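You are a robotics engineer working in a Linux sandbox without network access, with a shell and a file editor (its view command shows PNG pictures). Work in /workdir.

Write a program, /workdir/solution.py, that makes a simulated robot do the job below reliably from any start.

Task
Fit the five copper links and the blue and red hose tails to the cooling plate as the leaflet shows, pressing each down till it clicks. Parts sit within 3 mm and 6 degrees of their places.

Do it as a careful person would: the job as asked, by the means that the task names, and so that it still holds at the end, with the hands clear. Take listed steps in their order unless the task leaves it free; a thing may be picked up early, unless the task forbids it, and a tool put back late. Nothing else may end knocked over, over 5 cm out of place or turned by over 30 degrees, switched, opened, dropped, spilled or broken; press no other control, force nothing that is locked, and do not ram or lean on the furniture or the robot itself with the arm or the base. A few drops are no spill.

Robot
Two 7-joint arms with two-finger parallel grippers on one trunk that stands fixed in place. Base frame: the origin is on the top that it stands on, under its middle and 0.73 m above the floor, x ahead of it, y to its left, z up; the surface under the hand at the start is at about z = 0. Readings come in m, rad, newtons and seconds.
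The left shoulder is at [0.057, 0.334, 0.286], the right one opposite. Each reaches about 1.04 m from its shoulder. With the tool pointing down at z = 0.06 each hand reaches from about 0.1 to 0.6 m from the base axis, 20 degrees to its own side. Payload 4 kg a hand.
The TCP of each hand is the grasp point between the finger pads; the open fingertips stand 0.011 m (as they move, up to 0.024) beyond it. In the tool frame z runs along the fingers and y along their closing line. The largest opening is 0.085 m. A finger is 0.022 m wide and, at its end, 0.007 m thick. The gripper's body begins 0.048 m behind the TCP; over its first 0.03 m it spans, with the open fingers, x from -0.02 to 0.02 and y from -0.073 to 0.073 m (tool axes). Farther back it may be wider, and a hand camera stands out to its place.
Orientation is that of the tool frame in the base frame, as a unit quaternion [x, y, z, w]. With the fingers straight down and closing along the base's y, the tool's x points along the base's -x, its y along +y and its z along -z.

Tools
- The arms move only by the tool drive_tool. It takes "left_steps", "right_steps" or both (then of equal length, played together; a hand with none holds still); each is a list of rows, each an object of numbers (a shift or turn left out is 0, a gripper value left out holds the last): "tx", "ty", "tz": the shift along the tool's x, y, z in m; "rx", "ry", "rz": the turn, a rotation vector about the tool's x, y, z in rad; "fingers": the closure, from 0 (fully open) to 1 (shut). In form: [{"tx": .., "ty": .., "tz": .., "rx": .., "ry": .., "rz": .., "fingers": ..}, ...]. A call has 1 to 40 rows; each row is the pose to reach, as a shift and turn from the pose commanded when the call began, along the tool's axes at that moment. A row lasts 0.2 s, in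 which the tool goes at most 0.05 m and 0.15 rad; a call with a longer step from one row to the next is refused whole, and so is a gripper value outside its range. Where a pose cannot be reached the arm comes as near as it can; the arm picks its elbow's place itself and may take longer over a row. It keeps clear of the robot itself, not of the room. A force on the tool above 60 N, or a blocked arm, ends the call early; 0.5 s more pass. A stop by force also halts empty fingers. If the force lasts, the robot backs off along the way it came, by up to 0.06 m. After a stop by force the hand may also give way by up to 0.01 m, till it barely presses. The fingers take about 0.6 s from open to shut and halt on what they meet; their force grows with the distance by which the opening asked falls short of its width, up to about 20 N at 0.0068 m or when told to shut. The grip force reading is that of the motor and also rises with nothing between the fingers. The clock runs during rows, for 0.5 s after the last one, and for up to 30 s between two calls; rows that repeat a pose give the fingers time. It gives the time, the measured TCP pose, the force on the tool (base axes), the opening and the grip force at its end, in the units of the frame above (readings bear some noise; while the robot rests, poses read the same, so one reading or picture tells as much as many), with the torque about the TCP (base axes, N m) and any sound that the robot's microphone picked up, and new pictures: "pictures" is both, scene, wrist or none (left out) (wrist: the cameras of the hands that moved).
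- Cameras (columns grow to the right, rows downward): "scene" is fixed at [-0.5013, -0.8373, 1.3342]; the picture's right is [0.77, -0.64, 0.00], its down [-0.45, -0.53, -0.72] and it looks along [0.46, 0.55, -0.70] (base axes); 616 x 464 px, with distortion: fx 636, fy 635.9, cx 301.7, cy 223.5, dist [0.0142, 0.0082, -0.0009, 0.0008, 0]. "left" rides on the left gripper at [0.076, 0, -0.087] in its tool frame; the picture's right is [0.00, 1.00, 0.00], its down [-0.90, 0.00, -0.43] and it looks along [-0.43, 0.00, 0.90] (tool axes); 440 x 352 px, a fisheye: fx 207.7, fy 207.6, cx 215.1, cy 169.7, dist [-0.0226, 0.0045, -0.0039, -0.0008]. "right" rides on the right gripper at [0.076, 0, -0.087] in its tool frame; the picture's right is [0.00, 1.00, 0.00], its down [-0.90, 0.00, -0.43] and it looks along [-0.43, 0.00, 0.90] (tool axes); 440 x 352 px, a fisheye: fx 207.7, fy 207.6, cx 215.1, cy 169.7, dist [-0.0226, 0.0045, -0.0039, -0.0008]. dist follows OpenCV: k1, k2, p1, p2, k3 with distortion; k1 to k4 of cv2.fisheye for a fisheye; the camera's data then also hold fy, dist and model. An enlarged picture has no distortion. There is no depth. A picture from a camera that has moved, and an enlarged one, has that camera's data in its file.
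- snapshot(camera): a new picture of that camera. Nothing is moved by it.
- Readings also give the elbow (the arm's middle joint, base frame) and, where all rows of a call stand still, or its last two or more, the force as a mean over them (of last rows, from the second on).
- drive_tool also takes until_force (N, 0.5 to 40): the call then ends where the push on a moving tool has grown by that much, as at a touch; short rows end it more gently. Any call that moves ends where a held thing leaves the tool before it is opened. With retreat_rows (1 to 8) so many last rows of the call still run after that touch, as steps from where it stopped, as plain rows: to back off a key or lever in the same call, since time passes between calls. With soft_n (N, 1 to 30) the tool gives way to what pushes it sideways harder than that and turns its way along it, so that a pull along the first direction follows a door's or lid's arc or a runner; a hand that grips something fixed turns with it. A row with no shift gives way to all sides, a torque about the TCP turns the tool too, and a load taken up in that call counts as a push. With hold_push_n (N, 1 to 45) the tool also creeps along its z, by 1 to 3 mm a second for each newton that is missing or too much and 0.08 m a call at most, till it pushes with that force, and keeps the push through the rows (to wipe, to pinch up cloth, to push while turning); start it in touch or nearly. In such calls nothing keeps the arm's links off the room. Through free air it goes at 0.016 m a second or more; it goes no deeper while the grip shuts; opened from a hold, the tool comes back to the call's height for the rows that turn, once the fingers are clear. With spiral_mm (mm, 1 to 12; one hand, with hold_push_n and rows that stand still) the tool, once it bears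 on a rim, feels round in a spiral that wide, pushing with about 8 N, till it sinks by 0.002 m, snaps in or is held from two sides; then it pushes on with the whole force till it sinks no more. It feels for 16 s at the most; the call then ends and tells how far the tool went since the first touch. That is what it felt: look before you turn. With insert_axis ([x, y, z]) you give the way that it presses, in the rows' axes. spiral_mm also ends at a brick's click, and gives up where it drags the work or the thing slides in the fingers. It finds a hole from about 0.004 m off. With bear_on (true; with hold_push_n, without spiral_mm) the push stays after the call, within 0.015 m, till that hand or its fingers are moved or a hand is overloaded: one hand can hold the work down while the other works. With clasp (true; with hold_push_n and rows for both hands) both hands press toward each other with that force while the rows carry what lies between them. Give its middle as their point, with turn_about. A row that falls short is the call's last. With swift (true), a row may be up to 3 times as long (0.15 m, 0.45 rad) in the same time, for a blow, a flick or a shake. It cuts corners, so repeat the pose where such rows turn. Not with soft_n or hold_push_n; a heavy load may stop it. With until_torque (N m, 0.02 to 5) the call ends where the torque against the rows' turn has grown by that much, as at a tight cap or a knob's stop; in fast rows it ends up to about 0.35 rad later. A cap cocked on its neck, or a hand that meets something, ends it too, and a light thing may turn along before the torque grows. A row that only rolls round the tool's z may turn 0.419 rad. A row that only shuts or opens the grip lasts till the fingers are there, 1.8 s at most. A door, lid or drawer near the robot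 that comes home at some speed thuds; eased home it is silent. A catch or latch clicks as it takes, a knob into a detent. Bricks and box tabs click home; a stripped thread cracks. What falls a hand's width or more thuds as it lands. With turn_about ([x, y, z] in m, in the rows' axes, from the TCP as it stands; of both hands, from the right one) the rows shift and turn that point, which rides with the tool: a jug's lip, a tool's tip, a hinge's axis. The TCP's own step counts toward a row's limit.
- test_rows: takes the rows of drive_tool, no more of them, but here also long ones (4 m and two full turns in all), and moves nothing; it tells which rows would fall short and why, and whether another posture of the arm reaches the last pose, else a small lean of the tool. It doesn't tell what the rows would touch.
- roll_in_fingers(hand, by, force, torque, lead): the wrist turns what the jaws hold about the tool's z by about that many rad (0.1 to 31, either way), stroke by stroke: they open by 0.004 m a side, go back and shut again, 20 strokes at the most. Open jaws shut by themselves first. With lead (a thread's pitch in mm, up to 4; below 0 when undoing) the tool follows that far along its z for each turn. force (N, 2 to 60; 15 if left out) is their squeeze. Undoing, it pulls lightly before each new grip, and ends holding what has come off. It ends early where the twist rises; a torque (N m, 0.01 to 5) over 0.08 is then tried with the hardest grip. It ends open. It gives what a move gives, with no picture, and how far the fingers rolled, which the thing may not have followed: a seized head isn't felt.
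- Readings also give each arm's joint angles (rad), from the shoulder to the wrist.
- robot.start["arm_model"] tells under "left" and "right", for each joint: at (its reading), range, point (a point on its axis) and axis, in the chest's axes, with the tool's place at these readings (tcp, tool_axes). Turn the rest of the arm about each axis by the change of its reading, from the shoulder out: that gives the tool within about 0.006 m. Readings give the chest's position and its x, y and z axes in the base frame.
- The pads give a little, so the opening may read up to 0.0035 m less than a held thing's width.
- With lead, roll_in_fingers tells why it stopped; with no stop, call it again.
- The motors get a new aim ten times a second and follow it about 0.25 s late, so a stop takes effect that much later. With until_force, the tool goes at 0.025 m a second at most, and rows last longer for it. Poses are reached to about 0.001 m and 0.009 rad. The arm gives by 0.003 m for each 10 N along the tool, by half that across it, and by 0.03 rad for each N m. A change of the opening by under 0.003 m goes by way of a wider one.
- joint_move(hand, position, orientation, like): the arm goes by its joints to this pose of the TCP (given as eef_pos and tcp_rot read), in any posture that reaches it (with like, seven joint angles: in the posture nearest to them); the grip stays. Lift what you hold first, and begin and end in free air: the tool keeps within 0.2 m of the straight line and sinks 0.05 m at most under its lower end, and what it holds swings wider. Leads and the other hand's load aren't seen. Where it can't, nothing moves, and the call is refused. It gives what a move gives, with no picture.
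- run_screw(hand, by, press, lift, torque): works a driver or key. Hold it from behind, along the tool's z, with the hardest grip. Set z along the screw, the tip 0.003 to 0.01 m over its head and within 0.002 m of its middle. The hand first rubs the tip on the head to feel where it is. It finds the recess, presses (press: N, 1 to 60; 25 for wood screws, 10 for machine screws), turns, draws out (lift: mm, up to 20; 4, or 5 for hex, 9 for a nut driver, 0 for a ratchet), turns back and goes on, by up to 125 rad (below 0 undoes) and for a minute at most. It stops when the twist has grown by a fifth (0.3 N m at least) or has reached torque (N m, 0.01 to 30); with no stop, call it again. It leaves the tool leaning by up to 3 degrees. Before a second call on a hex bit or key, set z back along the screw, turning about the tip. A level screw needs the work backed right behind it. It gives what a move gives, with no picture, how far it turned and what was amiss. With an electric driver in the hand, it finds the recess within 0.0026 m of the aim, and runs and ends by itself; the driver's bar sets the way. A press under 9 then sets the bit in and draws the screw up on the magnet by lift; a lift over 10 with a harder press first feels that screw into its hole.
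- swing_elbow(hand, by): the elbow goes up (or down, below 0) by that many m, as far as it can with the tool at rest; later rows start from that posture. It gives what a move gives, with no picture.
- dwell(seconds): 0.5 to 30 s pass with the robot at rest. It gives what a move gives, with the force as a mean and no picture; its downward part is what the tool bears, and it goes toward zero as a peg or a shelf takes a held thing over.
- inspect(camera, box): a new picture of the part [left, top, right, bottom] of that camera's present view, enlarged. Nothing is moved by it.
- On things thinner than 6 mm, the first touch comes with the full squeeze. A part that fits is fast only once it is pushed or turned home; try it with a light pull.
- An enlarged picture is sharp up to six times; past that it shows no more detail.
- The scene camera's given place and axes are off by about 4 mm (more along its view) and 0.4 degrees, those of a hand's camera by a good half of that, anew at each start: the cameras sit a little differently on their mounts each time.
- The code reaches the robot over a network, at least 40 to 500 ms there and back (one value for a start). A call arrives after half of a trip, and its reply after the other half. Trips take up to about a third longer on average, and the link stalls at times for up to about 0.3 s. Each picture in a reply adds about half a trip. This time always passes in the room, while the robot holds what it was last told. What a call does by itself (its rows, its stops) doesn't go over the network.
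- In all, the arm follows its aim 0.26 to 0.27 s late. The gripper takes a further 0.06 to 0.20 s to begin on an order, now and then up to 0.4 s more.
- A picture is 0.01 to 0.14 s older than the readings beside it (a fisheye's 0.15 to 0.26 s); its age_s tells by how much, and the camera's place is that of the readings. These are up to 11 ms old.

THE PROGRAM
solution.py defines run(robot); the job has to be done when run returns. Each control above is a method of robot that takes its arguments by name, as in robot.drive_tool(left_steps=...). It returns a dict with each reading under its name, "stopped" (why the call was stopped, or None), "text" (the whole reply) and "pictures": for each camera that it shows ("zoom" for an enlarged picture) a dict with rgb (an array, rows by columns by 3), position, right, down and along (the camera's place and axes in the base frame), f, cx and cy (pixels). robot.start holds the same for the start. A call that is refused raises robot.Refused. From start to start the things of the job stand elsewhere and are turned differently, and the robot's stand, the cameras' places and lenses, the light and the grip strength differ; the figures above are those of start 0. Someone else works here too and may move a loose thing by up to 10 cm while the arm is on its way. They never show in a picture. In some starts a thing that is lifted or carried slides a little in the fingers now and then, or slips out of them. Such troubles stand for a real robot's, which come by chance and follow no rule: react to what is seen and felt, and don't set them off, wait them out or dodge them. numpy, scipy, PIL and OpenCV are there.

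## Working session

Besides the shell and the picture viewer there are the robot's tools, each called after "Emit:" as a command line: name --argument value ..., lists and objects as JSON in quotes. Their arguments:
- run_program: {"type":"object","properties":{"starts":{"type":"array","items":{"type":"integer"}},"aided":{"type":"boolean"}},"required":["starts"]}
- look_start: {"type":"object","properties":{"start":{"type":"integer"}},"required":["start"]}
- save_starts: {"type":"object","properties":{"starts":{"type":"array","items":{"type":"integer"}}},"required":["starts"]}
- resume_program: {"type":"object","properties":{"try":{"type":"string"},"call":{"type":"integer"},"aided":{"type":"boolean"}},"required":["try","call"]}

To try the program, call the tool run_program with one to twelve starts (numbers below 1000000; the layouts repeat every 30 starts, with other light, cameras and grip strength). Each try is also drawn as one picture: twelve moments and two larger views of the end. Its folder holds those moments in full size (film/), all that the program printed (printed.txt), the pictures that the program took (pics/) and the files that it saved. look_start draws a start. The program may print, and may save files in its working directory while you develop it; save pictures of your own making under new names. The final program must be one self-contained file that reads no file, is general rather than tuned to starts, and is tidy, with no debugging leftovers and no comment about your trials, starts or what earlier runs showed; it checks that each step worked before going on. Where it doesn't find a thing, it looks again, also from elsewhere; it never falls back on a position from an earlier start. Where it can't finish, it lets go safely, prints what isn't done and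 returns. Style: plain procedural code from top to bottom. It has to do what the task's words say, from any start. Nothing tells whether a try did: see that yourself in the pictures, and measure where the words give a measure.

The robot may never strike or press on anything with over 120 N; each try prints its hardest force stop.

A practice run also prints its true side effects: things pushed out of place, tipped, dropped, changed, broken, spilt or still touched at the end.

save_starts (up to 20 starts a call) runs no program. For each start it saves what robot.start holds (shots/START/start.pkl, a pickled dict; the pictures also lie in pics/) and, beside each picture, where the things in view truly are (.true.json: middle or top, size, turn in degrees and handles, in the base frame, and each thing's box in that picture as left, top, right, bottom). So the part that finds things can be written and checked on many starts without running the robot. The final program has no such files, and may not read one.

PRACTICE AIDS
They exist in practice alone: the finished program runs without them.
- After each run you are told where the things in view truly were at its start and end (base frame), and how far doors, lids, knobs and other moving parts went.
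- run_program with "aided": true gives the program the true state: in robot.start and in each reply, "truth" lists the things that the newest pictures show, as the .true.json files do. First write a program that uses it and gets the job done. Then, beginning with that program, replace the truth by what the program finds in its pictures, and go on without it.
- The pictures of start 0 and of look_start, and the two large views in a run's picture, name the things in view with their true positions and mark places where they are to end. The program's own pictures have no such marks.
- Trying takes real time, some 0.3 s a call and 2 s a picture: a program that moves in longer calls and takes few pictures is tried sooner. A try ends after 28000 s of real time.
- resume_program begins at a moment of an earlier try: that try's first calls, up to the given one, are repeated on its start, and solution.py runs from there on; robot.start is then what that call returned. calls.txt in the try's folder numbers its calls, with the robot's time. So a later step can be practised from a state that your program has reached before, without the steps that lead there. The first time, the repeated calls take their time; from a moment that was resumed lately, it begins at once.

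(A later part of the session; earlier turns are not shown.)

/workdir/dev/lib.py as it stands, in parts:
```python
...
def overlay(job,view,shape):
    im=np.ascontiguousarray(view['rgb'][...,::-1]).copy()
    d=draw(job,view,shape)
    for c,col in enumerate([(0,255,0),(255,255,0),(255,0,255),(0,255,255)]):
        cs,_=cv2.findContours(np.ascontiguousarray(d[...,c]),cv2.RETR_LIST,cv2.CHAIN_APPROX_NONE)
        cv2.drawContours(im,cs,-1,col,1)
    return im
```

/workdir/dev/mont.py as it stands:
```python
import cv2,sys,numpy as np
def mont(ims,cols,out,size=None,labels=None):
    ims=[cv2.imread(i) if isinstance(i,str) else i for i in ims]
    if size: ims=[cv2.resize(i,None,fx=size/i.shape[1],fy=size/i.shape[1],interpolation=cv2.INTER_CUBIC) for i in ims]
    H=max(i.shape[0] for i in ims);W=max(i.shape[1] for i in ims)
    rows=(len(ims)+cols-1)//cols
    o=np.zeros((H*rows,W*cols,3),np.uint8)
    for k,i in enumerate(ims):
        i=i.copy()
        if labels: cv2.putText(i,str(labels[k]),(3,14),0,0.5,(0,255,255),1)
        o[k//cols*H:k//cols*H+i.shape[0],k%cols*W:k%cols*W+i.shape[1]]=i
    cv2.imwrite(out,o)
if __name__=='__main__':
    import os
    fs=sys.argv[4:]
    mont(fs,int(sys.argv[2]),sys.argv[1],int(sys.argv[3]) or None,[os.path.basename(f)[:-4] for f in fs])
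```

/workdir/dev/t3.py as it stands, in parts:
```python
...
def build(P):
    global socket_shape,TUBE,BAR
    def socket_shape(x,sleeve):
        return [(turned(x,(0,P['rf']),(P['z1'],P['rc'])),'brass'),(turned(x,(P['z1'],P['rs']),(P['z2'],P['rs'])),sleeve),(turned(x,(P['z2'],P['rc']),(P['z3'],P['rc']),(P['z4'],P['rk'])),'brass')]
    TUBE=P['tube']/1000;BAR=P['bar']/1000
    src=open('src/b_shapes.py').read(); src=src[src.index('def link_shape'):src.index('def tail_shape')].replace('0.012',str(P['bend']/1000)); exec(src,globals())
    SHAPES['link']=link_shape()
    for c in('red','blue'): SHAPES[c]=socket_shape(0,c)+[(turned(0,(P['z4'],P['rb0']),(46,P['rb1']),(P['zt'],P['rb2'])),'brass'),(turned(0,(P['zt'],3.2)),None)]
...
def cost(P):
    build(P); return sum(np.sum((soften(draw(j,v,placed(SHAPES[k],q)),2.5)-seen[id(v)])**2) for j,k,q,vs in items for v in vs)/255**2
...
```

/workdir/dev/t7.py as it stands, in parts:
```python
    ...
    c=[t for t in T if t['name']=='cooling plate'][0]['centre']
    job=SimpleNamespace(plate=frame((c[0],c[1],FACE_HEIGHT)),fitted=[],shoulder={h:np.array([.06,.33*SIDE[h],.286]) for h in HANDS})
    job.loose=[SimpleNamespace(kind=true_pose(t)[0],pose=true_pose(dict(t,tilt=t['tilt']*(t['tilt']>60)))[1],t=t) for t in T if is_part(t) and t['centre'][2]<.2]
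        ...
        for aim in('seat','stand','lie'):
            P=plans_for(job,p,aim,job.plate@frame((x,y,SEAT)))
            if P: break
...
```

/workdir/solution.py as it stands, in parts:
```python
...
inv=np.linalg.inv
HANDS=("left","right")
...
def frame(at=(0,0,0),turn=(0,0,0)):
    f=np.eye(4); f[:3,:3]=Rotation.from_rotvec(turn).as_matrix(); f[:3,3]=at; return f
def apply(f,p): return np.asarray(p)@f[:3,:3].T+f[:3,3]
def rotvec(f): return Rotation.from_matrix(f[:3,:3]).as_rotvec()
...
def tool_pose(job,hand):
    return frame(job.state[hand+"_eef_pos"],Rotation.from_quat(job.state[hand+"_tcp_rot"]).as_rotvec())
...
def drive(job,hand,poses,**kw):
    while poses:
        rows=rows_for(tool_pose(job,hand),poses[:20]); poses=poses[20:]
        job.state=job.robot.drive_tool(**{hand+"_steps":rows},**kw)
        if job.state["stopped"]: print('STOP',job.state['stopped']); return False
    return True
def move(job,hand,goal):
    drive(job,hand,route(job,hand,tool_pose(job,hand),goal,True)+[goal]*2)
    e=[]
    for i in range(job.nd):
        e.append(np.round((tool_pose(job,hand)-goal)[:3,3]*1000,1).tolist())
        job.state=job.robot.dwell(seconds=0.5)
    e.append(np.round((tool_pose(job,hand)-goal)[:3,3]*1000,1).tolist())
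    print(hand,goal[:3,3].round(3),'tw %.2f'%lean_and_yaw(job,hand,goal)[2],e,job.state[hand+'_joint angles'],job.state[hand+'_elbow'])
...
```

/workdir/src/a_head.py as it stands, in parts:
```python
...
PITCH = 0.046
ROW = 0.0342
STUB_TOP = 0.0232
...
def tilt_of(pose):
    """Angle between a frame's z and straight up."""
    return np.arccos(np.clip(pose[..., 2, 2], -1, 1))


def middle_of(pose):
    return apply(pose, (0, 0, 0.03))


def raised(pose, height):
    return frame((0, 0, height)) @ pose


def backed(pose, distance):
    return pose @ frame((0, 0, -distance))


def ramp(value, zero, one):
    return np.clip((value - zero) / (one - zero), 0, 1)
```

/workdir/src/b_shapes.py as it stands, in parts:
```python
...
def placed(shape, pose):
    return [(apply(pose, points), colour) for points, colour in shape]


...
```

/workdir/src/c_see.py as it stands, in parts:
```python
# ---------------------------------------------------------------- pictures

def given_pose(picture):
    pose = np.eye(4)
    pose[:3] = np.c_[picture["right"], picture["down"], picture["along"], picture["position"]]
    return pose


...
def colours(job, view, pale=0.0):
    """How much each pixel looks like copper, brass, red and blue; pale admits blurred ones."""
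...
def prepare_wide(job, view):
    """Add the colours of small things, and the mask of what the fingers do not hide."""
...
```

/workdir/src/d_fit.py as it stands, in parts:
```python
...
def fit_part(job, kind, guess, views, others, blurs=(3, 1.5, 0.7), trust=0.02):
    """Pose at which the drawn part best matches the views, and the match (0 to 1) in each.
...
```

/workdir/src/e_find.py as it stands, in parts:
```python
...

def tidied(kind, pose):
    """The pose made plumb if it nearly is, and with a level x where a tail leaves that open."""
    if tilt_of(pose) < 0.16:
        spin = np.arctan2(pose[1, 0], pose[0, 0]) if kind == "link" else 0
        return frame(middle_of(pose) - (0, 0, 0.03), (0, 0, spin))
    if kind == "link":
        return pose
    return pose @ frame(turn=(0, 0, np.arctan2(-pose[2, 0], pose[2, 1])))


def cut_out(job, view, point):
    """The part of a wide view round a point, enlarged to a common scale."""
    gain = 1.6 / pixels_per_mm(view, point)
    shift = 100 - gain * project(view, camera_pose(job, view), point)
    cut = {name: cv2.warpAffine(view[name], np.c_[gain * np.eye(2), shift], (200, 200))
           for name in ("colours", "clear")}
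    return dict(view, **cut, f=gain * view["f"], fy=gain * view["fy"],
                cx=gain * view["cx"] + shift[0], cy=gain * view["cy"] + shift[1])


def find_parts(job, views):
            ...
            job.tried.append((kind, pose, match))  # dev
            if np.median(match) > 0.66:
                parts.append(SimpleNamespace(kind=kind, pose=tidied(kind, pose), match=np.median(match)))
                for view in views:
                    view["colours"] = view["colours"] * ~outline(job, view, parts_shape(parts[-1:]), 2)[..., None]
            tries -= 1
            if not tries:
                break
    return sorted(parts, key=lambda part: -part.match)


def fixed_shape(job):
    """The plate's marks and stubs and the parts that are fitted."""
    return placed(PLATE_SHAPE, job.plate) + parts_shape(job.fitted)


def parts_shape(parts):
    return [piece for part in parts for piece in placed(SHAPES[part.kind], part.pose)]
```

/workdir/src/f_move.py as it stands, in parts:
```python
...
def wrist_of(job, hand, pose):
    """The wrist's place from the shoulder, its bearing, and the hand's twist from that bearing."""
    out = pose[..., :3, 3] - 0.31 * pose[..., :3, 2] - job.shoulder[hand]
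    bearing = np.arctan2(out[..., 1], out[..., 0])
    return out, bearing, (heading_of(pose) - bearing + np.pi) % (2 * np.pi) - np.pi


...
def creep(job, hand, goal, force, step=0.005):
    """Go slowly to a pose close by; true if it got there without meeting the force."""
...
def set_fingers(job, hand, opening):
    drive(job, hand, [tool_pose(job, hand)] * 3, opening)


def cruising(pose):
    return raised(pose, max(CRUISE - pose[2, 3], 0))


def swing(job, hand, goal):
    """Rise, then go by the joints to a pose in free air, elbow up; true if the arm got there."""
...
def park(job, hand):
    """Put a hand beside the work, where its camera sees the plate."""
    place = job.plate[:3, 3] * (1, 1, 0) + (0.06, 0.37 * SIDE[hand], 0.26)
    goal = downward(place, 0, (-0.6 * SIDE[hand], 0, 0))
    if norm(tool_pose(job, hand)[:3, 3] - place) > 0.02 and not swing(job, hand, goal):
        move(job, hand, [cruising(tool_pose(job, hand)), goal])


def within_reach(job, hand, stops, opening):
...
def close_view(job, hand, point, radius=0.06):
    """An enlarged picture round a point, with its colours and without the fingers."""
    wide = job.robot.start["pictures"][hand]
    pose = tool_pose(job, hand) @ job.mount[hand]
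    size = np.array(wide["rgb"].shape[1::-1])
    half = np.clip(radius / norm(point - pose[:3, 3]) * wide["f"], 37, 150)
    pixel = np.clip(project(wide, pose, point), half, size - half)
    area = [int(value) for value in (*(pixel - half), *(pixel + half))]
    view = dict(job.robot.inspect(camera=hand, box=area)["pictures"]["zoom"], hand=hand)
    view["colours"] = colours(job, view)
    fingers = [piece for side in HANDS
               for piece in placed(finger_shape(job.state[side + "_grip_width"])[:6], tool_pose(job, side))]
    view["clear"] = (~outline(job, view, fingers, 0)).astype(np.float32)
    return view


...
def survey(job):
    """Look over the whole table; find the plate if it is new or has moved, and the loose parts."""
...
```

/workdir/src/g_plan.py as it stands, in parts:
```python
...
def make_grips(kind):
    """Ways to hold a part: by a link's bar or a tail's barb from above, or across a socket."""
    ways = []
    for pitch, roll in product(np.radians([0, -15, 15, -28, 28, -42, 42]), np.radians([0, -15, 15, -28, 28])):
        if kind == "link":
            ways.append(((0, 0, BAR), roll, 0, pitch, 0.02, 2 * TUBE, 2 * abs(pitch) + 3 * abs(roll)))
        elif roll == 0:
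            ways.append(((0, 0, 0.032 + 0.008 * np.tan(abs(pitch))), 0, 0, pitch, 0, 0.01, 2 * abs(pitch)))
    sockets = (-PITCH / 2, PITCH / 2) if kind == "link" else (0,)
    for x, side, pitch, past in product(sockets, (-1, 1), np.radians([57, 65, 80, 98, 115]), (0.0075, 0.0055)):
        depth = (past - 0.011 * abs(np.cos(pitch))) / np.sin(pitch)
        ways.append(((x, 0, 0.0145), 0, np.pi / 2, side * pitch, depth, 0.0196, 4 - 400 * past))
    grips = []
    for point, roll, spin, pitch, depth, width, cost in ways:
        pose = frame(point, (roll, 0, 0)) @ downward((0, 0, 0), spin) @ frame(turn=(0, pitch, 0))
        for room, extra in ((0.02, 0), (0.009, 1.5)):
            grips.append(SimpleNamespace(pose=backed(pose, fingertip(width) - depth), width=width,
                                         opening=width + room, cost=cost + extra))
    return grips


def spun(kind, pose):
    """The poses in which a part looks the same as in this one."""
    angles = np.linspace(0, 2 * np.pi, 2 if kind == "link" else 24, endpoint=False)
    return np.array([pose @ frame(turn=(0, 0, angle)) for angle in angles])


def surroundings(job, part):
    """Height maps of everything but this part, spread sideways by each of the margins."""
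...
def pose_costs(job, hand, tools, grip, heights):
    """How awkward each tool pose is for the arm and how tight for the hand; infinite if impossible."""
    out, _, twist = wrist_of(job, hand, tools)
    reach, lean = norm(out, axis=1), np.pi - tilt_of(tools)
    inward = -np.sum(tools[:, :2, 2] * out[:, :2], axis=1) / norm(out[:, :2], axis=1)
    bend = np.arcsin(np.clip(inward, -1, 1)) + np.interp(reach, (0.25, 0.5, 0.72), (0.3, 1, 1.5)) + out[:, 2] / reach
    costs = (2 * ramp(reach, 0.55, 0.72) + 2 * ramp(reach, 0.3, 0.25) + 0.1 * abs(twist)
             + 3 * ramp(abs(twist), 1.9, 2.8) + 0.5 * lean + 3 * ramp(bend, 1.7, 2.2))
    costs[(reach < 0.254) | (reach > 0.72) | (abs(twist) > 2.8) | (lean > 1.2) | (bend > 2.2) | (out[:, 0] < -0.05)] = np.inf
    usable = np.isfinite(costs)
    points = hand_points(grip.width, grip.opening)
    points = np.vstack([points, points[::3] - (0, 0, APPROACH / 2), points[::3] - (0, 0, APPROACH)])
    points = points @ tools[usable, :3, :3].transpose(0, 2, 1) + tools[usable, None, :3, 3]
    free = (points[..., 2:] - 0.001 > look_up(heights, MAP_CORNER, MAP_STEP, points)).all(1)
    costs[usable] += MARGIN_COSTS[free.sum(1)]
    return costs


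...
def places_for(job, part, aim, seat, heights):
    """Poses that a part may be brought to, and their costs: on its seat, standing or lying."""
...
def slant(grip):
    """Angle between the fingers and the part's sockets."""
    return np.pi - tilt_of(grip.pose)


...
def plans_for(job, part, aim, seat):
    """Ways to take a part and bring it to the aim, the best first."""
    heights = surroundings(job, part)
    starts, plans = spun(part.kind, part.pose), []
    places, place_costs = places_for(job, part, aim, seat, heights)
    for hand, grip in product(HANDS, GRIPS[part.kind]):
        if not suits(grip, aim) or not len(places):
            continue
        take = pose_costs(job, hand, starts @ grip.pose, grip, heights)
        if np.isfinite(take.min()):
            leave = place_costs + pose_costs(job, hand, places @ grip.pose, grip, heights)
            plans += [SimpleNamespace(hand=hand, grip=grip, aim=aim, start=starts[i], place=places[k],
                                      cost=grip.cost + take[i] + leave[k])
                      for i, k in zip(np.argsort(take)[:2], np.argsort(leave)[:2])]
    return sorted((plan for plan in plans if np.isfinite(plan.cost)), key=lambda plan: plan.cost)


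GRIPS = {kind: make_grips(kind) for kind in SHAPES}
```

```bash
cd /workdir && python3 - <<'E'
s=open('src/e_find.py').read()
a=s.index('def tidied'); b=s.index('def cut_out')
s=s[:a]+'''def plumbed(pose):
    """The pose made upright if it nearly is."""
    if tilt_of(pose) > 0.16:
        return pose
    spin = np.arctan2(pose[1, 0] - pose[0, 1], pose[0, 0] + pose[1, 1])
    return frame(middle_of(pose) - (0, 0, 0.03), (0, 0, spin))


'''+s[b:]
s=s.replace("tidied(kind, pose)","plumbed(pose)")
s=s.replace('''    return sorted(parts, key=lambda part: -part.match)
''','''    wanted = [kind for _, kind, _, _ in LEAFLET_STEPS[len(job.fitted):]]
    parts.sort(key=lambda part: -part.match)
    return [part for kind in SHAPES for part in [part for part in parts if part.kind == kind][:wanted.count(kind)]]
''')
open('src/e_find.py','w').write(s)
s=open('src/g_plan.py').read()
s=s.replace('''    angles = np.linspace(0, 2 * np.pi, 2 if kind == "link" else 24, endpoint=False)
''','''    up = pose[2, :3] + 0.01 * pose[0, :3]
    angles = (0, np.pi) if kind == "link" else np.arctan2(-up[0], up[1]) + np.arange(24) * np.pi / 12
''')
s=s.replace('''            ways.append(((0, 0, 0.032 + 0.008 * np.tan(abs(pitch))), 0, 0, pitch, 0, 0.01, 2 * abs(pitch)))
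''','''            ways += [((0, 0, tips + 0.008 * np.tan(abs(pitch))), 0, 0, pitch, 0, 0.01, 2 * abs(pitch) + extra)
                     for tips, extra in ((0.032, 0), (0.04 - 0.005 * abs(pitch), 2))]
''')
s=s.replace('''    usable = np.isfinite(costs)
''','''    for failed in job.failures[hand]:
        costs += 4 * ramp(norm((tools - failed) * (1, 1, 1, 10), axis=(1, 2)), 1.2, 0.2)
    usable = np.isfinite(costs)
''')
s=s.replace("SimpleNamespace(hand=hand, grip=grip, aim=aim, start=starts[i], place=places[k],\n                                      cost=grip.cost + take[i] + leave[k])\n                      for i, k in zip(np.argsort(take)[:2], np.argsort(leave)[:2])]","XX")
a=s.index('            plans += [XX'); b=s.index('GRIPS = {')
s=s[:a]+'''            plans.append(SimpleNamespace(part=part, hand=hand, grip=grip, aim=aim, start=starts[np.argmin(take)],
                                         place=places[np.argmin(leave)], cost=grip.cost + take.min() + leave.min()))
    return [plan for plan in plans if np.isfinite(plan.cost)]


def best_plan(job, kind, seat):
    """The next move toward seating a part of this kind, or None.

    A part that cannot go straight to its seat is stood up in the open first; one that cannot
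    be stood up from where it lies is laid in the open; failing that, a neighbour makes way.
    """
    own = [part for part in job.loose if part.kind == kind]
    on_plate = [part for part in job.loose
                if np.all(abs(apply(inv(job.plate), middle_of(part.pose))[:2]) < (0.06, 0.145))]
    near = [part for part in job.loose if any(0 < norm((part.pose - other.pose)[:3, 3]) < 0.12 for other in own)]
    for parts, aim in [([part for part in on_plate if part.kind == kind], "seat"), (on_plate, "stand"), (on_plate, "lie"),
                       (own, "seat"), (own, "stand"), (own, "lie"), (near, "stand"), (near, "lie")]:
        plans = [plan for part in parts for plan in plans_for(job, part, aim, seat) if plan.cost < 14]
        if plans:
            return min(plans, key=lambda plan: plan.cost)
    return None


'''+s[b:]
s=s.replace('"""Ways to take a part and bring it to the aim, the best first."""','"""Ways to take a part and bring it to the aim, each with its cost."""')
open('src/g_plan.py','w').write(s)
s=open('dev/t7.py').read()
s=s.replace("fitted=[],","fitted=[],failures={h:[] for h in HANDS},").replace("P=plans_for(job,p,aim,job.plate@frame((x,y,SEAT)))","P=sorted(plans_for(job,p,aim,job.plate@frame((x,y,SEAT))),key=lambda p:p.cost)")
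open('dev/t7.py','w').write(s)
E
cat > src/h_job.py <<'E'


# ---------------------------------------------------------------- the job

def carried(pose):
    """A part's pose lifted to the height at which it clears everything on the table."""
    return raised(pose, CARRY - pose[2, 3])


def holds(job, hand, grip):
    return abs(job.state[hand + "_grip_width"] - grip.width) < 0.004


def others_shape(job, part):
    return fixed_shape(job) + parts_shape([other for other in job.loose if other is not part])


def let_go(job, hand, grip):
    set_fingers(job, hand, grip.opening)
    move(job, hand, [backed(tool_pose(job, hand), APPROACH)])


def get_ready(job, plan):
    """Bring the open hand before the part, if the arm can follow the whole plan."""
    hand, grip = plan.hand, plan.grip
    grasp, release = plan.start @ grip.pose, plan.place @ grip.pose
    ready = backed(grasp, APPROACH)
    stops = [ready, grasp, carried(plan.start) @ grip.pose, carried(plan.place) @ grip.pose, release]
    park(job, OTHER[hand])
    if swing(job, hand, cruising(ready)) and within_reach(job, hand, stops, grip.opening):
        if move(job, hand, [ready], grip.opening):
            return True
    job.failures[hand].append(release if within_reach(job, hand, stops[:3], grip.opening) else grasp)
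    return False


def take(job, plan):
    """Check from close by that the part is where it was seen, and grip it; true if it is held."""
    hand, grip, part = plan.hand, plan.grip, plan.part
    view = close_view(job, hand, middle_of(part.pose))
    pose, match = fit_part(job, part.kind, plan.start, [view], others_shape(job, part), trust=0.1)
    dev_fit(job, "before", part.kind, plan.start, pose, match, [view])  # dev
    if match[0] < 0.72 or norm(middle_of(pose) - middle_of(plan.start)) > 0.012:
        return False
    part.pose = plumbed(pose)
    grasp = part.pose @ grip.pose
    if move(job, hand, [backed(grasp, APPROACH - 0.01)]) and creep(job, hand, grasp, 5):
        set_fingers(job, hand, 0)
        if holds(job, hand, grip):
            return True
    job.failures[hand].append(grasp)
    let_go(job, hand, grip)
    return False


def grip_as_seen(job, hand, part, grip):
    """The grip with the part where both cameras see it in the fingers, or None."""
    tool = tool_pose(job, hand)
    guess = tool @ inv(grip.pose)
    views = [close_view(job, side, middle_of(guess)) for side in (hand, OTHER[hand])]
    pose, match = fit_part(job, part.kind, guess, views, others_shape(job, part), blurs=(5, 3, 1.5, 0.7))
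    dev_fit(job, "held", part.kind, guess, pose, match, views)  # dev
    if match.max() < 0.7:
        return None
    return SimpleNamespace(pose=inv(pose) @ tool, width=grip.width, opening=grip.opening)


def press_home(job, hand, grip, seat):
    """Lower the part onto its stubs and press; true if it clicked and withstands a light pull."""
    above = raised(seat @ grip.pose, STUB_TOP - SEAT + 0.002)
    if not (move(job, hand, [raised(above, 0.012)]) and holds(job, hand, grip)):
        return False
    creep(job, hand, above, 4, step=0.003)
    down = (-grip.pose[2, :3]).tolist()
    drive(job, hand, [tool_pose(job, hand)] * 5, hold_push_n=10, spiral_mm=4, insert_axis=down)
    clicked = "snap" in str(job.state.get("heard"))
    dev_seat(job, hand, grip, seat)  # dev
    if not clicked and holds(job, hand, grip):
        creep(job, hand, raised(tool_pose(job, hand), -0.006), 10, step=0.001)
        clicked = "snap" in str(job.state.get("heard"))
    free = creep(job, hand, raised(tool_pose(job, hand), 0.006), 4 if clicked else 9, step=0.001)
    return not free and holds(job, hand, grip)


def set_down(job, hand, part, grip, place):
    """Lower the part till it rests on the surface, and let go."""
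    if move(job, hand, [carried(place) @ grip.pose, raised(place, 0.012) @ grip.pose]):
        creep(job, hand, raised(place, -0.004) @ grip.pose, 2.5, step=0.001)
    part.pose = plumbed(tool_pose(job, hand) @ inv(grip.pose))
    let_go(job, hand, grip)


def put_aside(job, hand, part, grip):
    """Set the held part down in the open, in whatever way its grip allows."""
    heights = surroundings(job, part)
    for aim in ("stand", "lie"):
        places, costs = places_for(job, part, aim, None, heights)
        costs = costs + pose_costs(job, hand, places @ grip.pose, grip, heights)
        if np.isfinite(costs).any():
            return set_down(job, hand, part, grip, places[np.argmin(costs)])
    set_down(job, hand, part, grip, part.pose)


def bring(job, plan):
    """Carry the held part to its planned place; returns "seated", "set down" or "lost"."""
    hand, grip, part = plan.hand, plan.grip, plan.part
    for _ in range(4):
        here = tool_pose(job, hand) @ inv(grip.pose)
        move(job, hand, [carried(here) @ grip.pose, carried(plan.place) @ grip.pose])
        if not holds(job, hand, grip):
            break
        seen = grip_as_seen(job, hand, part, grip)
        if seen is None:
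            continue
        grip = seen
        if plan.aim != "seat":
            set_down(job, hand, part, grip, plan.place)
            return "set down"
        if slant(grip) > 0.7:
            break
        if press_home(job, hand, grip, plan.place):
            let_go(job, hand, grip)
            part.pose = plan.place
            return "seated"
    if holds(job, hand, grip):
        here = tool_pose(job, hand) @ inv(grip.pose)
        move(job, hand, [carried(here) @ grip.pose])
        put_aside(job, hand, part, grip)
        return "set down"
    let_go(job, hand, grip)
    return "lost"


def fit_step(job, kind, seat):
    """Get a part of this kind onto its seat; true if one clicked home."""
    vain_surveys = 0
    for _ in range(30):
        plan = best_plan(job, kind, seat)
        dev_plan(job, plan)  # dev
        if plan is None:
            vain_surveys += 1
            if vain_surveys > 3:
                break
            job.failures = {hand: [] for hand in HANDS}
        elif not get_ready(job, plan):
            continue
        elif take(job, plan):
            outcome = bring(job, plan)
            dev_note(outcome)  # dev
            if outcome == "seated":
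                job.loose = [part for part in job.loose if part is not plan.part]
                job.fitted.append(plan.part)
                return True
            if outcome == "set down":
                continue
        survey(job)
    return False


def run(robot):
    robot = DevRobot(robot)  # dev
    job = SimpleNamespace(robot=robot, state=robot.start, random=np.random.default_rng(0), surveys=0, gain=None,
                          plate=frame((0.3, 0, FACE_HEIGHT)), calibrated=False, loose=[], fitted=[],
                          correction={hand: np.eye(4) for hand in HANDS}, failures={hand: [] for hand in HANDS})
    job.tried = []  # dev
    job.shoulder = {hand: np.add(robot.start["chest position"], robot.start["arm_model"][hand]["point"][1])
                    for hand in HANDS}
    job.mount = {hand: inv(tool_pose(job, hand)) @ given_pose(robot.start["pictures"][hand]) for hand in HANDS}
    survey(job)
    for name, kind, x, y in LEAFLET_STEPS:
        if not fit_step(job, kind, job.plate @ frame((x, y, SEAT))):
            break
    for hand in HANDS:
        park(job, hand)
    missing = [step[0] for step in LEAFLET_STEPS[len(job.fitted):]]
    print("Not done: " + ", ".join(missing) if missing else "All seven parts clicked home.")
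E
cat > dev/hooks.py <<'E'

# ------------------------------------------------ dev hooks
import pickle, time, traceback
LOG = None
def dev_note(*a):
    global LOG
    if LOG is None: LOG = open('log.txt', 'w')
    print(*a, file=LOG, flush=True)
def mm(v, d=1): return np.round(np.asarray(v) * 1000, d).tolist()
def deg(v): return np.round(np.degrees(v), 1).tolist()
class DevRobot:
    def __init__(s, r): s.r = r; s.start = r.start; s.Refused = r.Refused; s.n = 0; s.truth = r.start.get('truth'); s.t = 0
    def __getattr__(s, name):
        def call(**kw):
            s.n += 1
            h = kw.get('hand') or kw.get('camera') or ('left' if 'left_steps' in kw else 'right')
            try: r = getattr(s.r, name)(**kw)
            except s.Refused as e:
                dev_note(f'  ! {s.n} {name} {h} REFUSED {str(e)[:300]}'); raise
            if r.get('truth') is not None: s.truth = r['truth']
            o = {k: v for k, v in kw.items() if k in ('until_force', 'hold_push_n')}
            if h + '_eef_pos' in r and name != 'test_rows':
                s.t = r['time_s']
                dev_note(f"  {'!' if r['stopped'] or r.get('heard') else '.'} {s.n} t{r['time_s']:.0f} {name[:5]} {h[0]} n{len(kw.get(h + '_steps', []))} {o or ''} p{mm(r[h + '_eef_pos'])} w{r[h + '_grip_width']} F{r[h + '_wrist_force']} J{np.round(r[h + '_joint angles'], 1).tolist()} {r.get('heard') or ''} {(r['stopped'] or '')[:150]}")
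            elif name == 'test_rows': dev_note(f"  {'!' if 'fall short' in r['text'] else '.'} {s.n} test {h[0]} {r['text'][:300]!r}")
            return r
        return call
def dev_truth(job, kind, pose):
    c = apply(pose, (0, 0, 0.0295 if kind == 'link' else 0.0265))
    T = [t for t in job.robot.truth or [] if (kind in t['name']) and ('link' in t['name'] or 'tail' in t['name'])]
    if not T: return ''
    t = min(T, key=lambda t: norm(c - t['centre']))
    yaw = (np.degrees(np.arctan2(pose[1, 0], pose[0, 0])) - t['yaw'] + 90) % 180 - 90
    return f"| vs true {mm(c - t['centre'])} yaw {yaw if kind == 'link' else 0:.1f} tilt {deg(tilt_of(pose))}/{t['tilt']}"
def dev_dump(job, name, views, **kw):
    keep = {k: getattr(job, k) for k in ('gain', 'correction', 'plate', 'fitted', 'loose', 'shoulder', 'failures')}
    V = [{k: (v > 0.5 if k == 'clear' else v) for k, v in view.items() if k != 'colours'} for view in views]
    pickle.dump(dict(job=keep, views=V, truth=job.robot.truth, state={k: v for k, v in job.state.items() if k != 'pictures'}, **kw), open(f'{job.robot.n:03d}_{name}.pkl', 'wb'))
def dev_survey(job, views):
    dev_note(f'SURVEY {job.robot.n} t{job.robot.t:.0f} plate', mm(job.plate[:3, 3]), deg(rotvec(job.plate)[2]), np.round(getattr(job, 'calibration', 0), 2), 'false', [round(float(np.median(m)), 2) for k, p, m in job.tried if 0.55 < np.median(m) and not any(q.match == np.median(m) for q in job.loose)])
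    dev_note('   ', ' '.join(f'{p.kind[0]}{mm(middle_of(p.pose), 0)}T{np.degrees(tilt_of(p.pose)):.0f}m{p.match:.2f}'.replace('.0,', ',').replace('.0]', ']').replace(' ', '') for p in job.loose))
    job.tried = []
    dev_dump(job, 'survey', views)
def dev_fit(job, tag, kind, guess, pose, match, views):
    d = inv(guess) @ pose
    dev_note(f' {tag} {job.robot.n}', kind, np.round(match, 2), 'shift', mm(middle_of(d) - (0, 0, 0.03)), 'turn', deg(rotvec(d)), dev_truth(job, kind, pose))
    dev_dump(job, tag, views, kind=kind, guess=guess, pose=pose)
def dev_seat(job, hand, grip, seat):
    p = tool_pose(job, hand) @ inv(grip.pose)
    went = [l for l in job.state['text'].split('\n') if 'since the first' in l]
    dev_note(' seat off', mm((p - seat)[:3, 3]), deg(rotvec(p @ inv(seat))), job.state.get('heard'), went[0][-28:] if went else '')
def dev_plan(job, plan):
    if plan is None: return dev_note('PLAN none')
    g = plan.start @ plan.grip.pose
    dev_note(f'PLAN {job.robot.n} t{job.robot.t:.0f} {plan.part.kind} {mm(middle_of(plan.start), 0)} T{np.degrees(tilt_of(plan.start)):.0f} {plan.hand} {plan.aim} {mm(plan.place[:3, 3], 0)} cost {plan.cost:.1f} slant {np.degrees(slant(plan.grip)):.0f} lean {180 - np.degrees(tilt_of(g)):.0f} tw {wrist_of(job, plan.hand, g)[2]:.1f}/{wrist_of(job, plan.hand, plan.place @ plan.grip.pose)[2]:.1f} open {plan.grip.opening:.3f}')
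E
cat > dev/build.py <<'E'
import glob,sys
src=''.join(open(f).read() for f in sorted(glob.glob('/workdir/src/*.py')))
if 'final' in sys.argv:
    src=''.join(l for l in src.splitlines(True) if not l.rstrip().endswith('# dev'))
else:
    src+=open('/workdir/dev/hooks.py').read()
    if len(sys.argv)>1: src+=open(sys.argv[1]).read()
open('/workdir/solution.py','w').write(src)
exec(compile(src,'solution.py','exec'),{})
print(len(src.splitlines()),'lines')
E
sed -i 's/^    job.calibration = .*/&  # dev/' src/c_see.py; python3 dev/build.py; python3 dev/t7.py 11 28
```

```text
1095 lines
11 3 
28 5 l*[0.167, 0.09]:lie r c2.9 sl98 | l*[0.167, 0.09]:lie r c2.8 sl98 | NONEblue[0.173, -0.307]0 | NONEblue[0.173, -0.307]180
```

Emit:
run_program --starts '[2,0]' --aided true

```text
start 2: the program ran to its end; ended at 427 s after 173 calls; force stops 0; side effects: none; picture: runs/012_start2/film.png
truly, at the start (base frame, m): copper link middle [0.197, 0.184, 0.037], turned 175.0 degrees; copper link middle [0.246, 0.289, 0.042], turned 180.0 degrees; copper link middle [0.386, 0.187, 0.042], turned 152.0 degrees; copper link middle [0.453, -0.198, 0.042], turned 91.0 degrees; copper link middle [0.186, -0.127, 0.03], turned 48.0 degrees; blue hose tail middle [0.407, -0.003, 0.038], turned 2.0 degrees; red hose tail middle [0.423, -0.139, 0.038], turned -86.0 degrees; cooling plate middle [0.313, 0.005, 0.042], turned -90.0 degrees; cooling kit board middle [0.343, 0.005, 0.018], turned -90.0 degrees; leaflet middle [0.608, 0.064, 0.133], turned -94.0 degrees; blue t-shirt middle [0.605, -0.392, 0.044]; orange polishing cloth middle [0.566, 0.451, 0.021]
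truly, at the end (base frame, m): copper link middle [0.279, 0.005, 0.084], turned 179.0 degrees; copper link middle [0.279, -0.087, 0.084], turned -179.0 degrees; copper link middle [0.347, 0.051, 0.084], turned -178.0 degrees; copper link middle [0.279, 0.097, 0.084], turned -1.0 degrees; copper link middle [0.347, -0.041, 0.084], turned -179.0 degrees; blue hose tail middle [0.347, 0.12, 0.081], turned -29.0 degrees; red hose tail middle [0.347, -0.11, 0.081], turned -25.0 degrees; orange polishing cloth middle [0.566, 0.451, 0.021]; blue t-shirt middle [0.605, -0.392, 0.044]; leaflet middle [0.608, 0.064, 0.133], turned -94.0 degrees; cooling plate middle [0.313, 0.005, 0.042], turned -90.0 degrees; cooling kit board middle [0.343, 0.005, 0.018], turned -90.0 degrees
All seven parts clicked home.

start 0: the program ran to its end; ended at 644 s after 296 calls; force stops 0; side effects: none; picture: runs/012_start0/film.png
truly, at the start (base frame, m): copper link middle [0.437, 0.36, 0.042], turned -131.0 degrees; copper link middle [0.18, 0.03, 0.03], turned -49.0 degrees; copper link middle [0.238, 0.372, 0.042], turned -124.0 degrees; copper link middle [0.469, -0.183, 0.037], turned 1.0 degrees; copper link middle [0.16, -0.137, 0.009], turned 101.0 degrees; blue hose tail middle [0.441, -0.086, 0.038], turned -20.0 degrees; red hose tail middle [0.421, -0.291, 0.038], turned 38.0 degrees; leaflet middle [0.597, 0.131, 0.133], turned -91.0 degrees; orange polishing cloth middle [0.566, 0.501, 0.021]; cooling plate middle [0.313, 0.055, 0.042], turned -90.0 degrees; cooling kit board middle [0.343, 0.055, 0.018], turned -90.0 degrees; blue t-shirt middle [0.605, -0.342, 0.044]
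truly, at the end (base frame, m): copper link middle [0.347, 0.009, 0.084], turned -178.0 degrees; copper link middle [0.347, 0.101, 0.084], turned 5.0 degrees; copper link middle [0.279, 0.055, 0.084], turned -180.0 degrees; copper link middle [0.279, 0.147, 0.084], turned 0.0 degrees; copper link middle [0.279, -0.037, 0.084], turned 3.0 degrees; blue hose tail middle [0.347, 0.17, 0.081], turned -2.0 degrees; red hose tail middle [0.347, -0.06, 0.081], turned 82.0 degrees; orange polishing cloth middle [0.566, 0.501, 0.021]; blue t-shirt middle [0.605, -0.342, 0.044]; leaflet middle [0.597, 0.131, 0.133], turned -91.0 degrees; cooling plate middle [0.313, 0.055, 0.042], turned -90.0 degrees; cooling kit board middle [0.343, 0.055, 0.018], turned -90.0 degrees
All seven parts clicked home.
```

View /workdir/runs/012_start2/film.png

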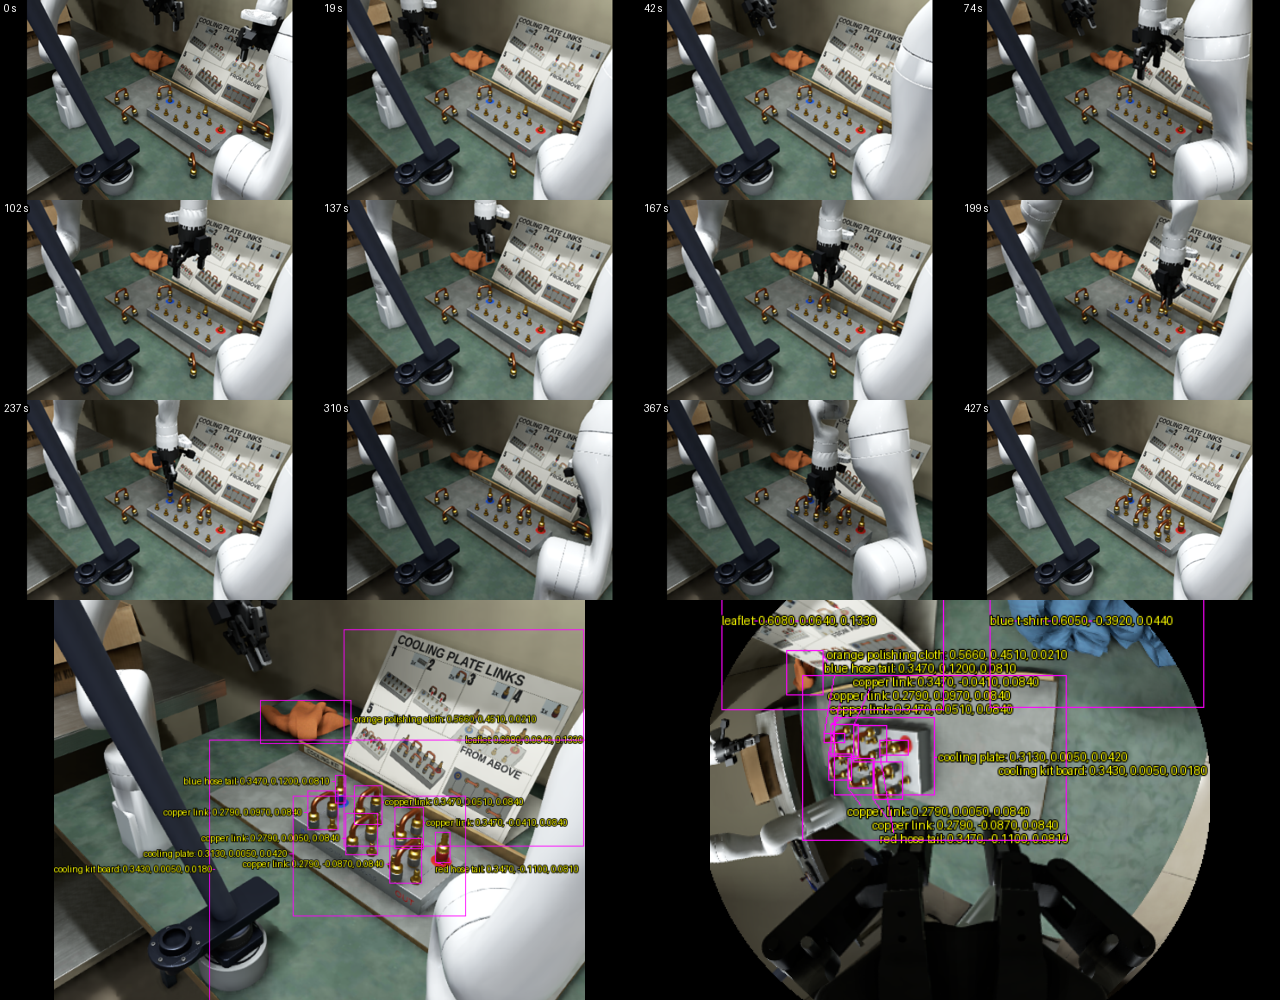

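```bash
cd /workdir && grep -v '^  \.' runs/012_start2/log.txt | cut -c1-260 | head -48
```

```text
SURVEY 48 t121 plate [312.4, 4.8, 48.5] -0.0 [15.    0.18] false [0.63]
    l[386,187,42]T0m0.97 l[246,290,42]T0m0.96 l[197,185,37]T12m0.96 l[186,-126,30]T0m0.96 l[453,-197,42]T0m0.94 b[408,-2,42]T0m0.91 r[424,-138,42]T0m0.92
PLAN 48 t121 link [386.0, 187.0, 42.0] T0 left seat [347.0, 51.0, 54.0] cost 0.1 slant 0 lean 0 tw -0.1/0.8 open 0.029
 before 52 link [0.98] shift [-0.5, -0.0, -0.3] turn [-0.1, 0.4, 0.4] | vs true [-0.2, 0.6, -0.8] yaw 0.5 tilt 0.5/0
 held 58 link [0.81 0.98] shift [-0.4, 1.0, -0.1] turn [-1.8, -0.3, -2.0] | vs true [-0.1, 1.2, -0.9] yaw -2.4 tilt 2.0/1
  ! 61 t161 drive l n5 {'hold_push_n': 10} p[347.2, 50.8, 112.3] w0.0097 F[0.8, 0.7, 0.0] J[0.8, 0.5, 0.1, 1.9, -0.1, 0.7, -0.7] snap stopped in row 5 (left hand): it sank and bears again, or is held from two sides; the commanded pose is now the measured one
 seat off [0.0, 0.8, -0.5] [-1.0, 0.0, 0.0] snap h: [0.0002, 0.0019, -0.0009]
  ! 62 t163 drive l n8 {'until_force': 4} p[347.2, 50.8, 112.3] w0.0097 F[0.4, 1.2, 0.0] J[0.8, 0.5, 0.1, 1.9, -0.1, 0.7, -0.7]  stopped in row 3 (left hand): the force on the tool changed by as much as was asked; the commanded pose now lies on the row's line,
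seated
PLAN 64 t167 link [186.0, -126.0, 30.0] T0 left seat [347.0, -41.0, 54.0] cost 0.2 slant 0 lean 0 tw -1.0/0.9 open 0.029
 before 69 link [0.99] shift [0.1, -0.0, -0.9] turn [-0.2, 0.4, -0.2] | vs true [0.1, 0.5, -1.7] yaw -0.3 tilt 0.4/0
 held 76 link [0.87 0.98] shift [0.4, 1.5, 0.1] turn [-0.3, 0.0, -1.4] | vs true [-0.8, 1.0, -0.0] yaw -1.6 tilt 0.3/1
  ! 79 t204 drive l n5 {'hold_push_n': 10} p[345.9, -41.2, 111.8] w0.0098 F[-0.9, 0.6, 0.2] J[1.4, 0.7, 0.8, 1.7, -0.6, 1.0, -0.4] snap stopped in row 5 (left hand): it sank and bears again, or is held from two sides; the commanded pose is now the measured one
 seat off [-0.2, 1.5, -0.8] [-0.0, 0.0, 0.1] snap : [-0.0003, 0.0018, -0.0008]
  ! 80 t206 drive l n8 {'until_force': 4} p[345.9, -41.2, 111.8] w0.0098 F[0.3, 0.3, -0.1] J[1.4, 0.7, 0.8, 1.7, -0.6, 1.0, -0.4]  stopped in row 4 (left hand): the force on the tool changed by as much as was asked; the commanded pose now lies on the row's lin
seated
PLAN 82 t210 blue [408.0, -2.0, 42.0] T0 left seat [347.0, 120.0, 54.0] cost 0.5 slant 0 lean 0 tw 0.8/0.1 open 0.030
 before 87 blue [0.96] shift [-1.2, -0.6, 0.6] turn [-0.4, 1.4, 0.0] | vs true [0.0, 0.2, 0.9] yaw 0.0 tilt 1.5/0
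 held 93 blue [0.76 0.97] shift [-0.3, -1.7, 1.0] turn [4.2, 3.2, -0.2] | vs true [-0.9, -1.5, 0.2] yaw 0.0 tilt 5.1/0
  ! 96 t241 drive l n5 {'hold_push_n': 10} p[347.2, 121.9, 109.3] w0.0104 F[0.2, 0.5, 1.5] J[0.6, 0.4, 0.1, 2.2, -0.2, 0.6, 0.1] snap stopped in row 5 (left hand): it sank and bears again, or is held from two sides; the commanded pose is now the measured one
 seat off [0.3, -0.4, 0.3] [1.1, -0.5, -0.1] snap : [0.0001, -0.0016, -0.0022]
  ! 97 t242 drive l n7 {'until_force': 4} p[347.2, 121.9, 109.3] w0.0104 F[-0.4, -1.1, 0.3] J[0.6, 0.4, 0.1, 2.2, -0.2, 0.6, 0.1]  stopped in row 2 (left hand): the force on the tool changed by as much as was asked; the commanded pose now lies on the row's lin
seated
PLAN 99 t246 red [424.0, -138.0, 42.0] T0 right seat [347.0, -110.0, 54.0] cost 0.1 slant 0 lean 0 tw -0.8/0.1 open 0.030
 before 105 red [0.97] shift [-0.2, -1.2, 0.2] turn [-0.5, 1.3, 0.0] | vs true [-0.0, -0.3, 0.5] yaw 0.0 tilt 1.4/0
 held 111 red [0.75 0.95] shift [1.5, 2.0, 0.5] turn [-4.5, 5.7, -1.4] | vs true [-0.1, 1.7, 1.8] yaw 0.0 tilt 7.3/1
  ! 114 t292 drive r n5 {'hold_push_n': 10} p[345.8, -113.9, 111.7] w0.0104 F[1.7, -1.2, 1.6] J[0.4, 0.4, -0.2, 2.2, 0.0, 0.5, 0.2]  stopped in row 5 (right hand): it sank and bears again, or is held from two sides; the commanded pose is now the measured one
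 seat off [0.4, 1.1, 2.5] [-0.9, -1.2, -0.5] None : [-0.0006, 0.0025, -0.0053]
  ! 115 t294 drive r n7 {'until_force': 10} p[346.0, -112.2, 110.4] w0.0104 F[0.6, 2.5, -0.5] J[0.5, 0.4, -0.2, 2.2, 0.0, 0.5, 0.2] snap stopped in row 7 (right hand): the force on the tool changed by as much as was asked; the commanded pose now lies on the ro
  ! 116 t296 drive r n8 {'until_force': 4} p[346.0, -112.2, 110.4] w0.0104 F[-0.7, 1.4, 0.4] J[0.5, 0.4, -0.2, 2.2, 0.0, 0.5, 0.2]  stopped in row 3 (right hand): the force on the tool changed by as much as was asked; the commanded pose now lies on the row's l
seated
PLAN 118 t300 link [453.0, -197.0, 42.0] T0 right seat [278.0, 97.0, 54.0] cost 0.2 slant 0 lean 0 tw 1.2/-1.1 open 0.029
 before 123 link [0.97] shift [-0.8, 1.2, -0.0] turn [0.2, 1.4, 1.1] | vs true [-0.8, -0.2, -1.0] yaw -0.0 tilt 1.4/0
 held 130 link [0.83 0.96] shift [-0.7, -1.0, 1.2] turn [0.2, -0.3, 1.5] | vs true [-0.6, -0.5, -0.2] yaw 1.5 tilt 0.7/1
  ! 133 t334 drive r n5 {'hold_push_n': 10} p[279.0, 97.0, 111.5] w0.0097 F[-0.2, -0.5, -0.4] J[1.3, 0.6, 0.3, 1.7, -0.2, 0.9, -0.9] snap stopped in row 5 (right hand): it sank and bears again, or is held from two sides; the commanded pose is now the measured 
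 seat off [-0.1, -0.8, 0.0] [0.1, 0.1, 0.3] snap : [-0.0006, -0.0011, -0.001]
  ! 134 t336 drive r n8 {'until_force': 4} p[279.0, 96.9, 111.5] w0.0097 F[0.0, 0.4, -1.7] J[1.3, 0.6, 0.3, 1.7, -0.2, 0.9, -0.9]  stopped in row 4 (right hand): the force on the tool changed by as much as was asked; the commanded pose now lies on the row's li
seated
PLAN 136 t340 link [197.0, 185.0, 37.0] T12 right seat [278.0, 5.0, 54.0] cost 0.4 slant 0 lean 12 tw -1.5/-1.0 open 0.029
 before 141 link [0.99] shift [-0.2, -4.6, -0.7] turn [5.0, -0.8, 0.0] | vs true [-0.3, 0.1, -0.8] yaw 0.1 tilt 14.4/16
 held 147 link [0.83 0.97] shift [-0.5, -0.8, 0.1] turn [0.9, -2.0, 1.5] | vs true [-1.2, -0.5, -0.3] yaw 1.6 tilt 1.9/2
  ! 150 t369 drive r n5 {'hold_push_n': 10} p[279.3, 5.0, 112.6] w0.01 F[-0.3, -1.0, -0.3] J[1.1, 0.5, 0.2, 1.9, -0.2, 0.8, -0.8] snap stopped in row 5 (right hand): it sank and bears again, or is held from two sides; the commanded pose is now the measured one
 seat off [-0.4, -0.8, 0.0] [0.3, -0.0, 0.1] snap  [-0.0006, -0.0014, -0.0007]
  ! 151 t371 drive r n7 {'until_force': 4} p[279.3, 5.0, 112.6] w0.01 F[-0.1, -0.6, 0.9] J[1.1, 0.5, 0.2, 1.9, -0.2, 0.8, -0.8]  stopped in row 3 (right hand): the force on the tool changed by as much as was asked; the commanded pose now lies on the row's line
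seated
PLAN 153 t375 link [246.0, 290.0, 42.0] T0 left seat [278.0, -87.0, 54.0] cost 1.4 slant 15 lean 15 tw 0.2/0.9 open 0.029
 before 159 link [0.99] shift [-0.8, -1.1, -0.2] turn [0.0, -0.3, -0.0] | vs true [-0.7, 0.2, -1.1] yaw -0.2 tilt 0.3/0
 held 165 link [0.92 0.97] shift [0.7, 0.7, 0.8] turn [-1.8, -0.1, -0.7] | vs true [-0.5, 0.7, 0.2] yaw -0.9 tilt 2.0/0
```

```bash
cd /workdir
sed -i 's/^ROW = 0.0342/ROW = 0.034/' src/a_head.py
cat >> dev/lib.py <<'E'
def load(f):
    D=pickle.load(open(f,'rb')); job=SimpleNamespace(**D['job']); job.random=np.random.default_rng(0); job.tried=[]; job.state=D['state']
    for v in D['views']:
        if v.get('model')=='fisheye': prepare_wide(job,v)
        else: v['colours']=colours(job,v); v['clear']=v['clear'].astype(np.float32)
    return D,job
def panel(job,v,shape,crop=None):
    c=(v['colours'][...,[3,1,0]]*200+v['colours'][...,[2]]*np.array([200,0,200])+55*(1-v['clear'][...,None])).clip(0,255).astype(np.uint8)
    a,b=overlay(job,v,shape),overlay(job,dict(v,rgb=c[...,::-1]),shape)
    return [a,b] if crop is None else [a[crop:-crop,crop:-crop],b[crop:-crop,crop:-crop]]
E
cat > dev/showfit.py <<'E'
exec(open('dev/lib.py').read())
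ims=[]
for f in sys.argv[1:]:
    D,job=load(f)
    for v in D['views']: ims+=panel(job,v,placed(SHAPES[D['kind']],D['pose']),60)
mont(ims,4 if len(ims)<=12 else 6 if len(ims)%6==0 else 8,'pics/m1.png',size=320 if len(ims)<=12 else 220)
E
python3 dev/showfit.py runs/012_start2/{058,093,111}_held.pkl
```

```text
(no output)
```

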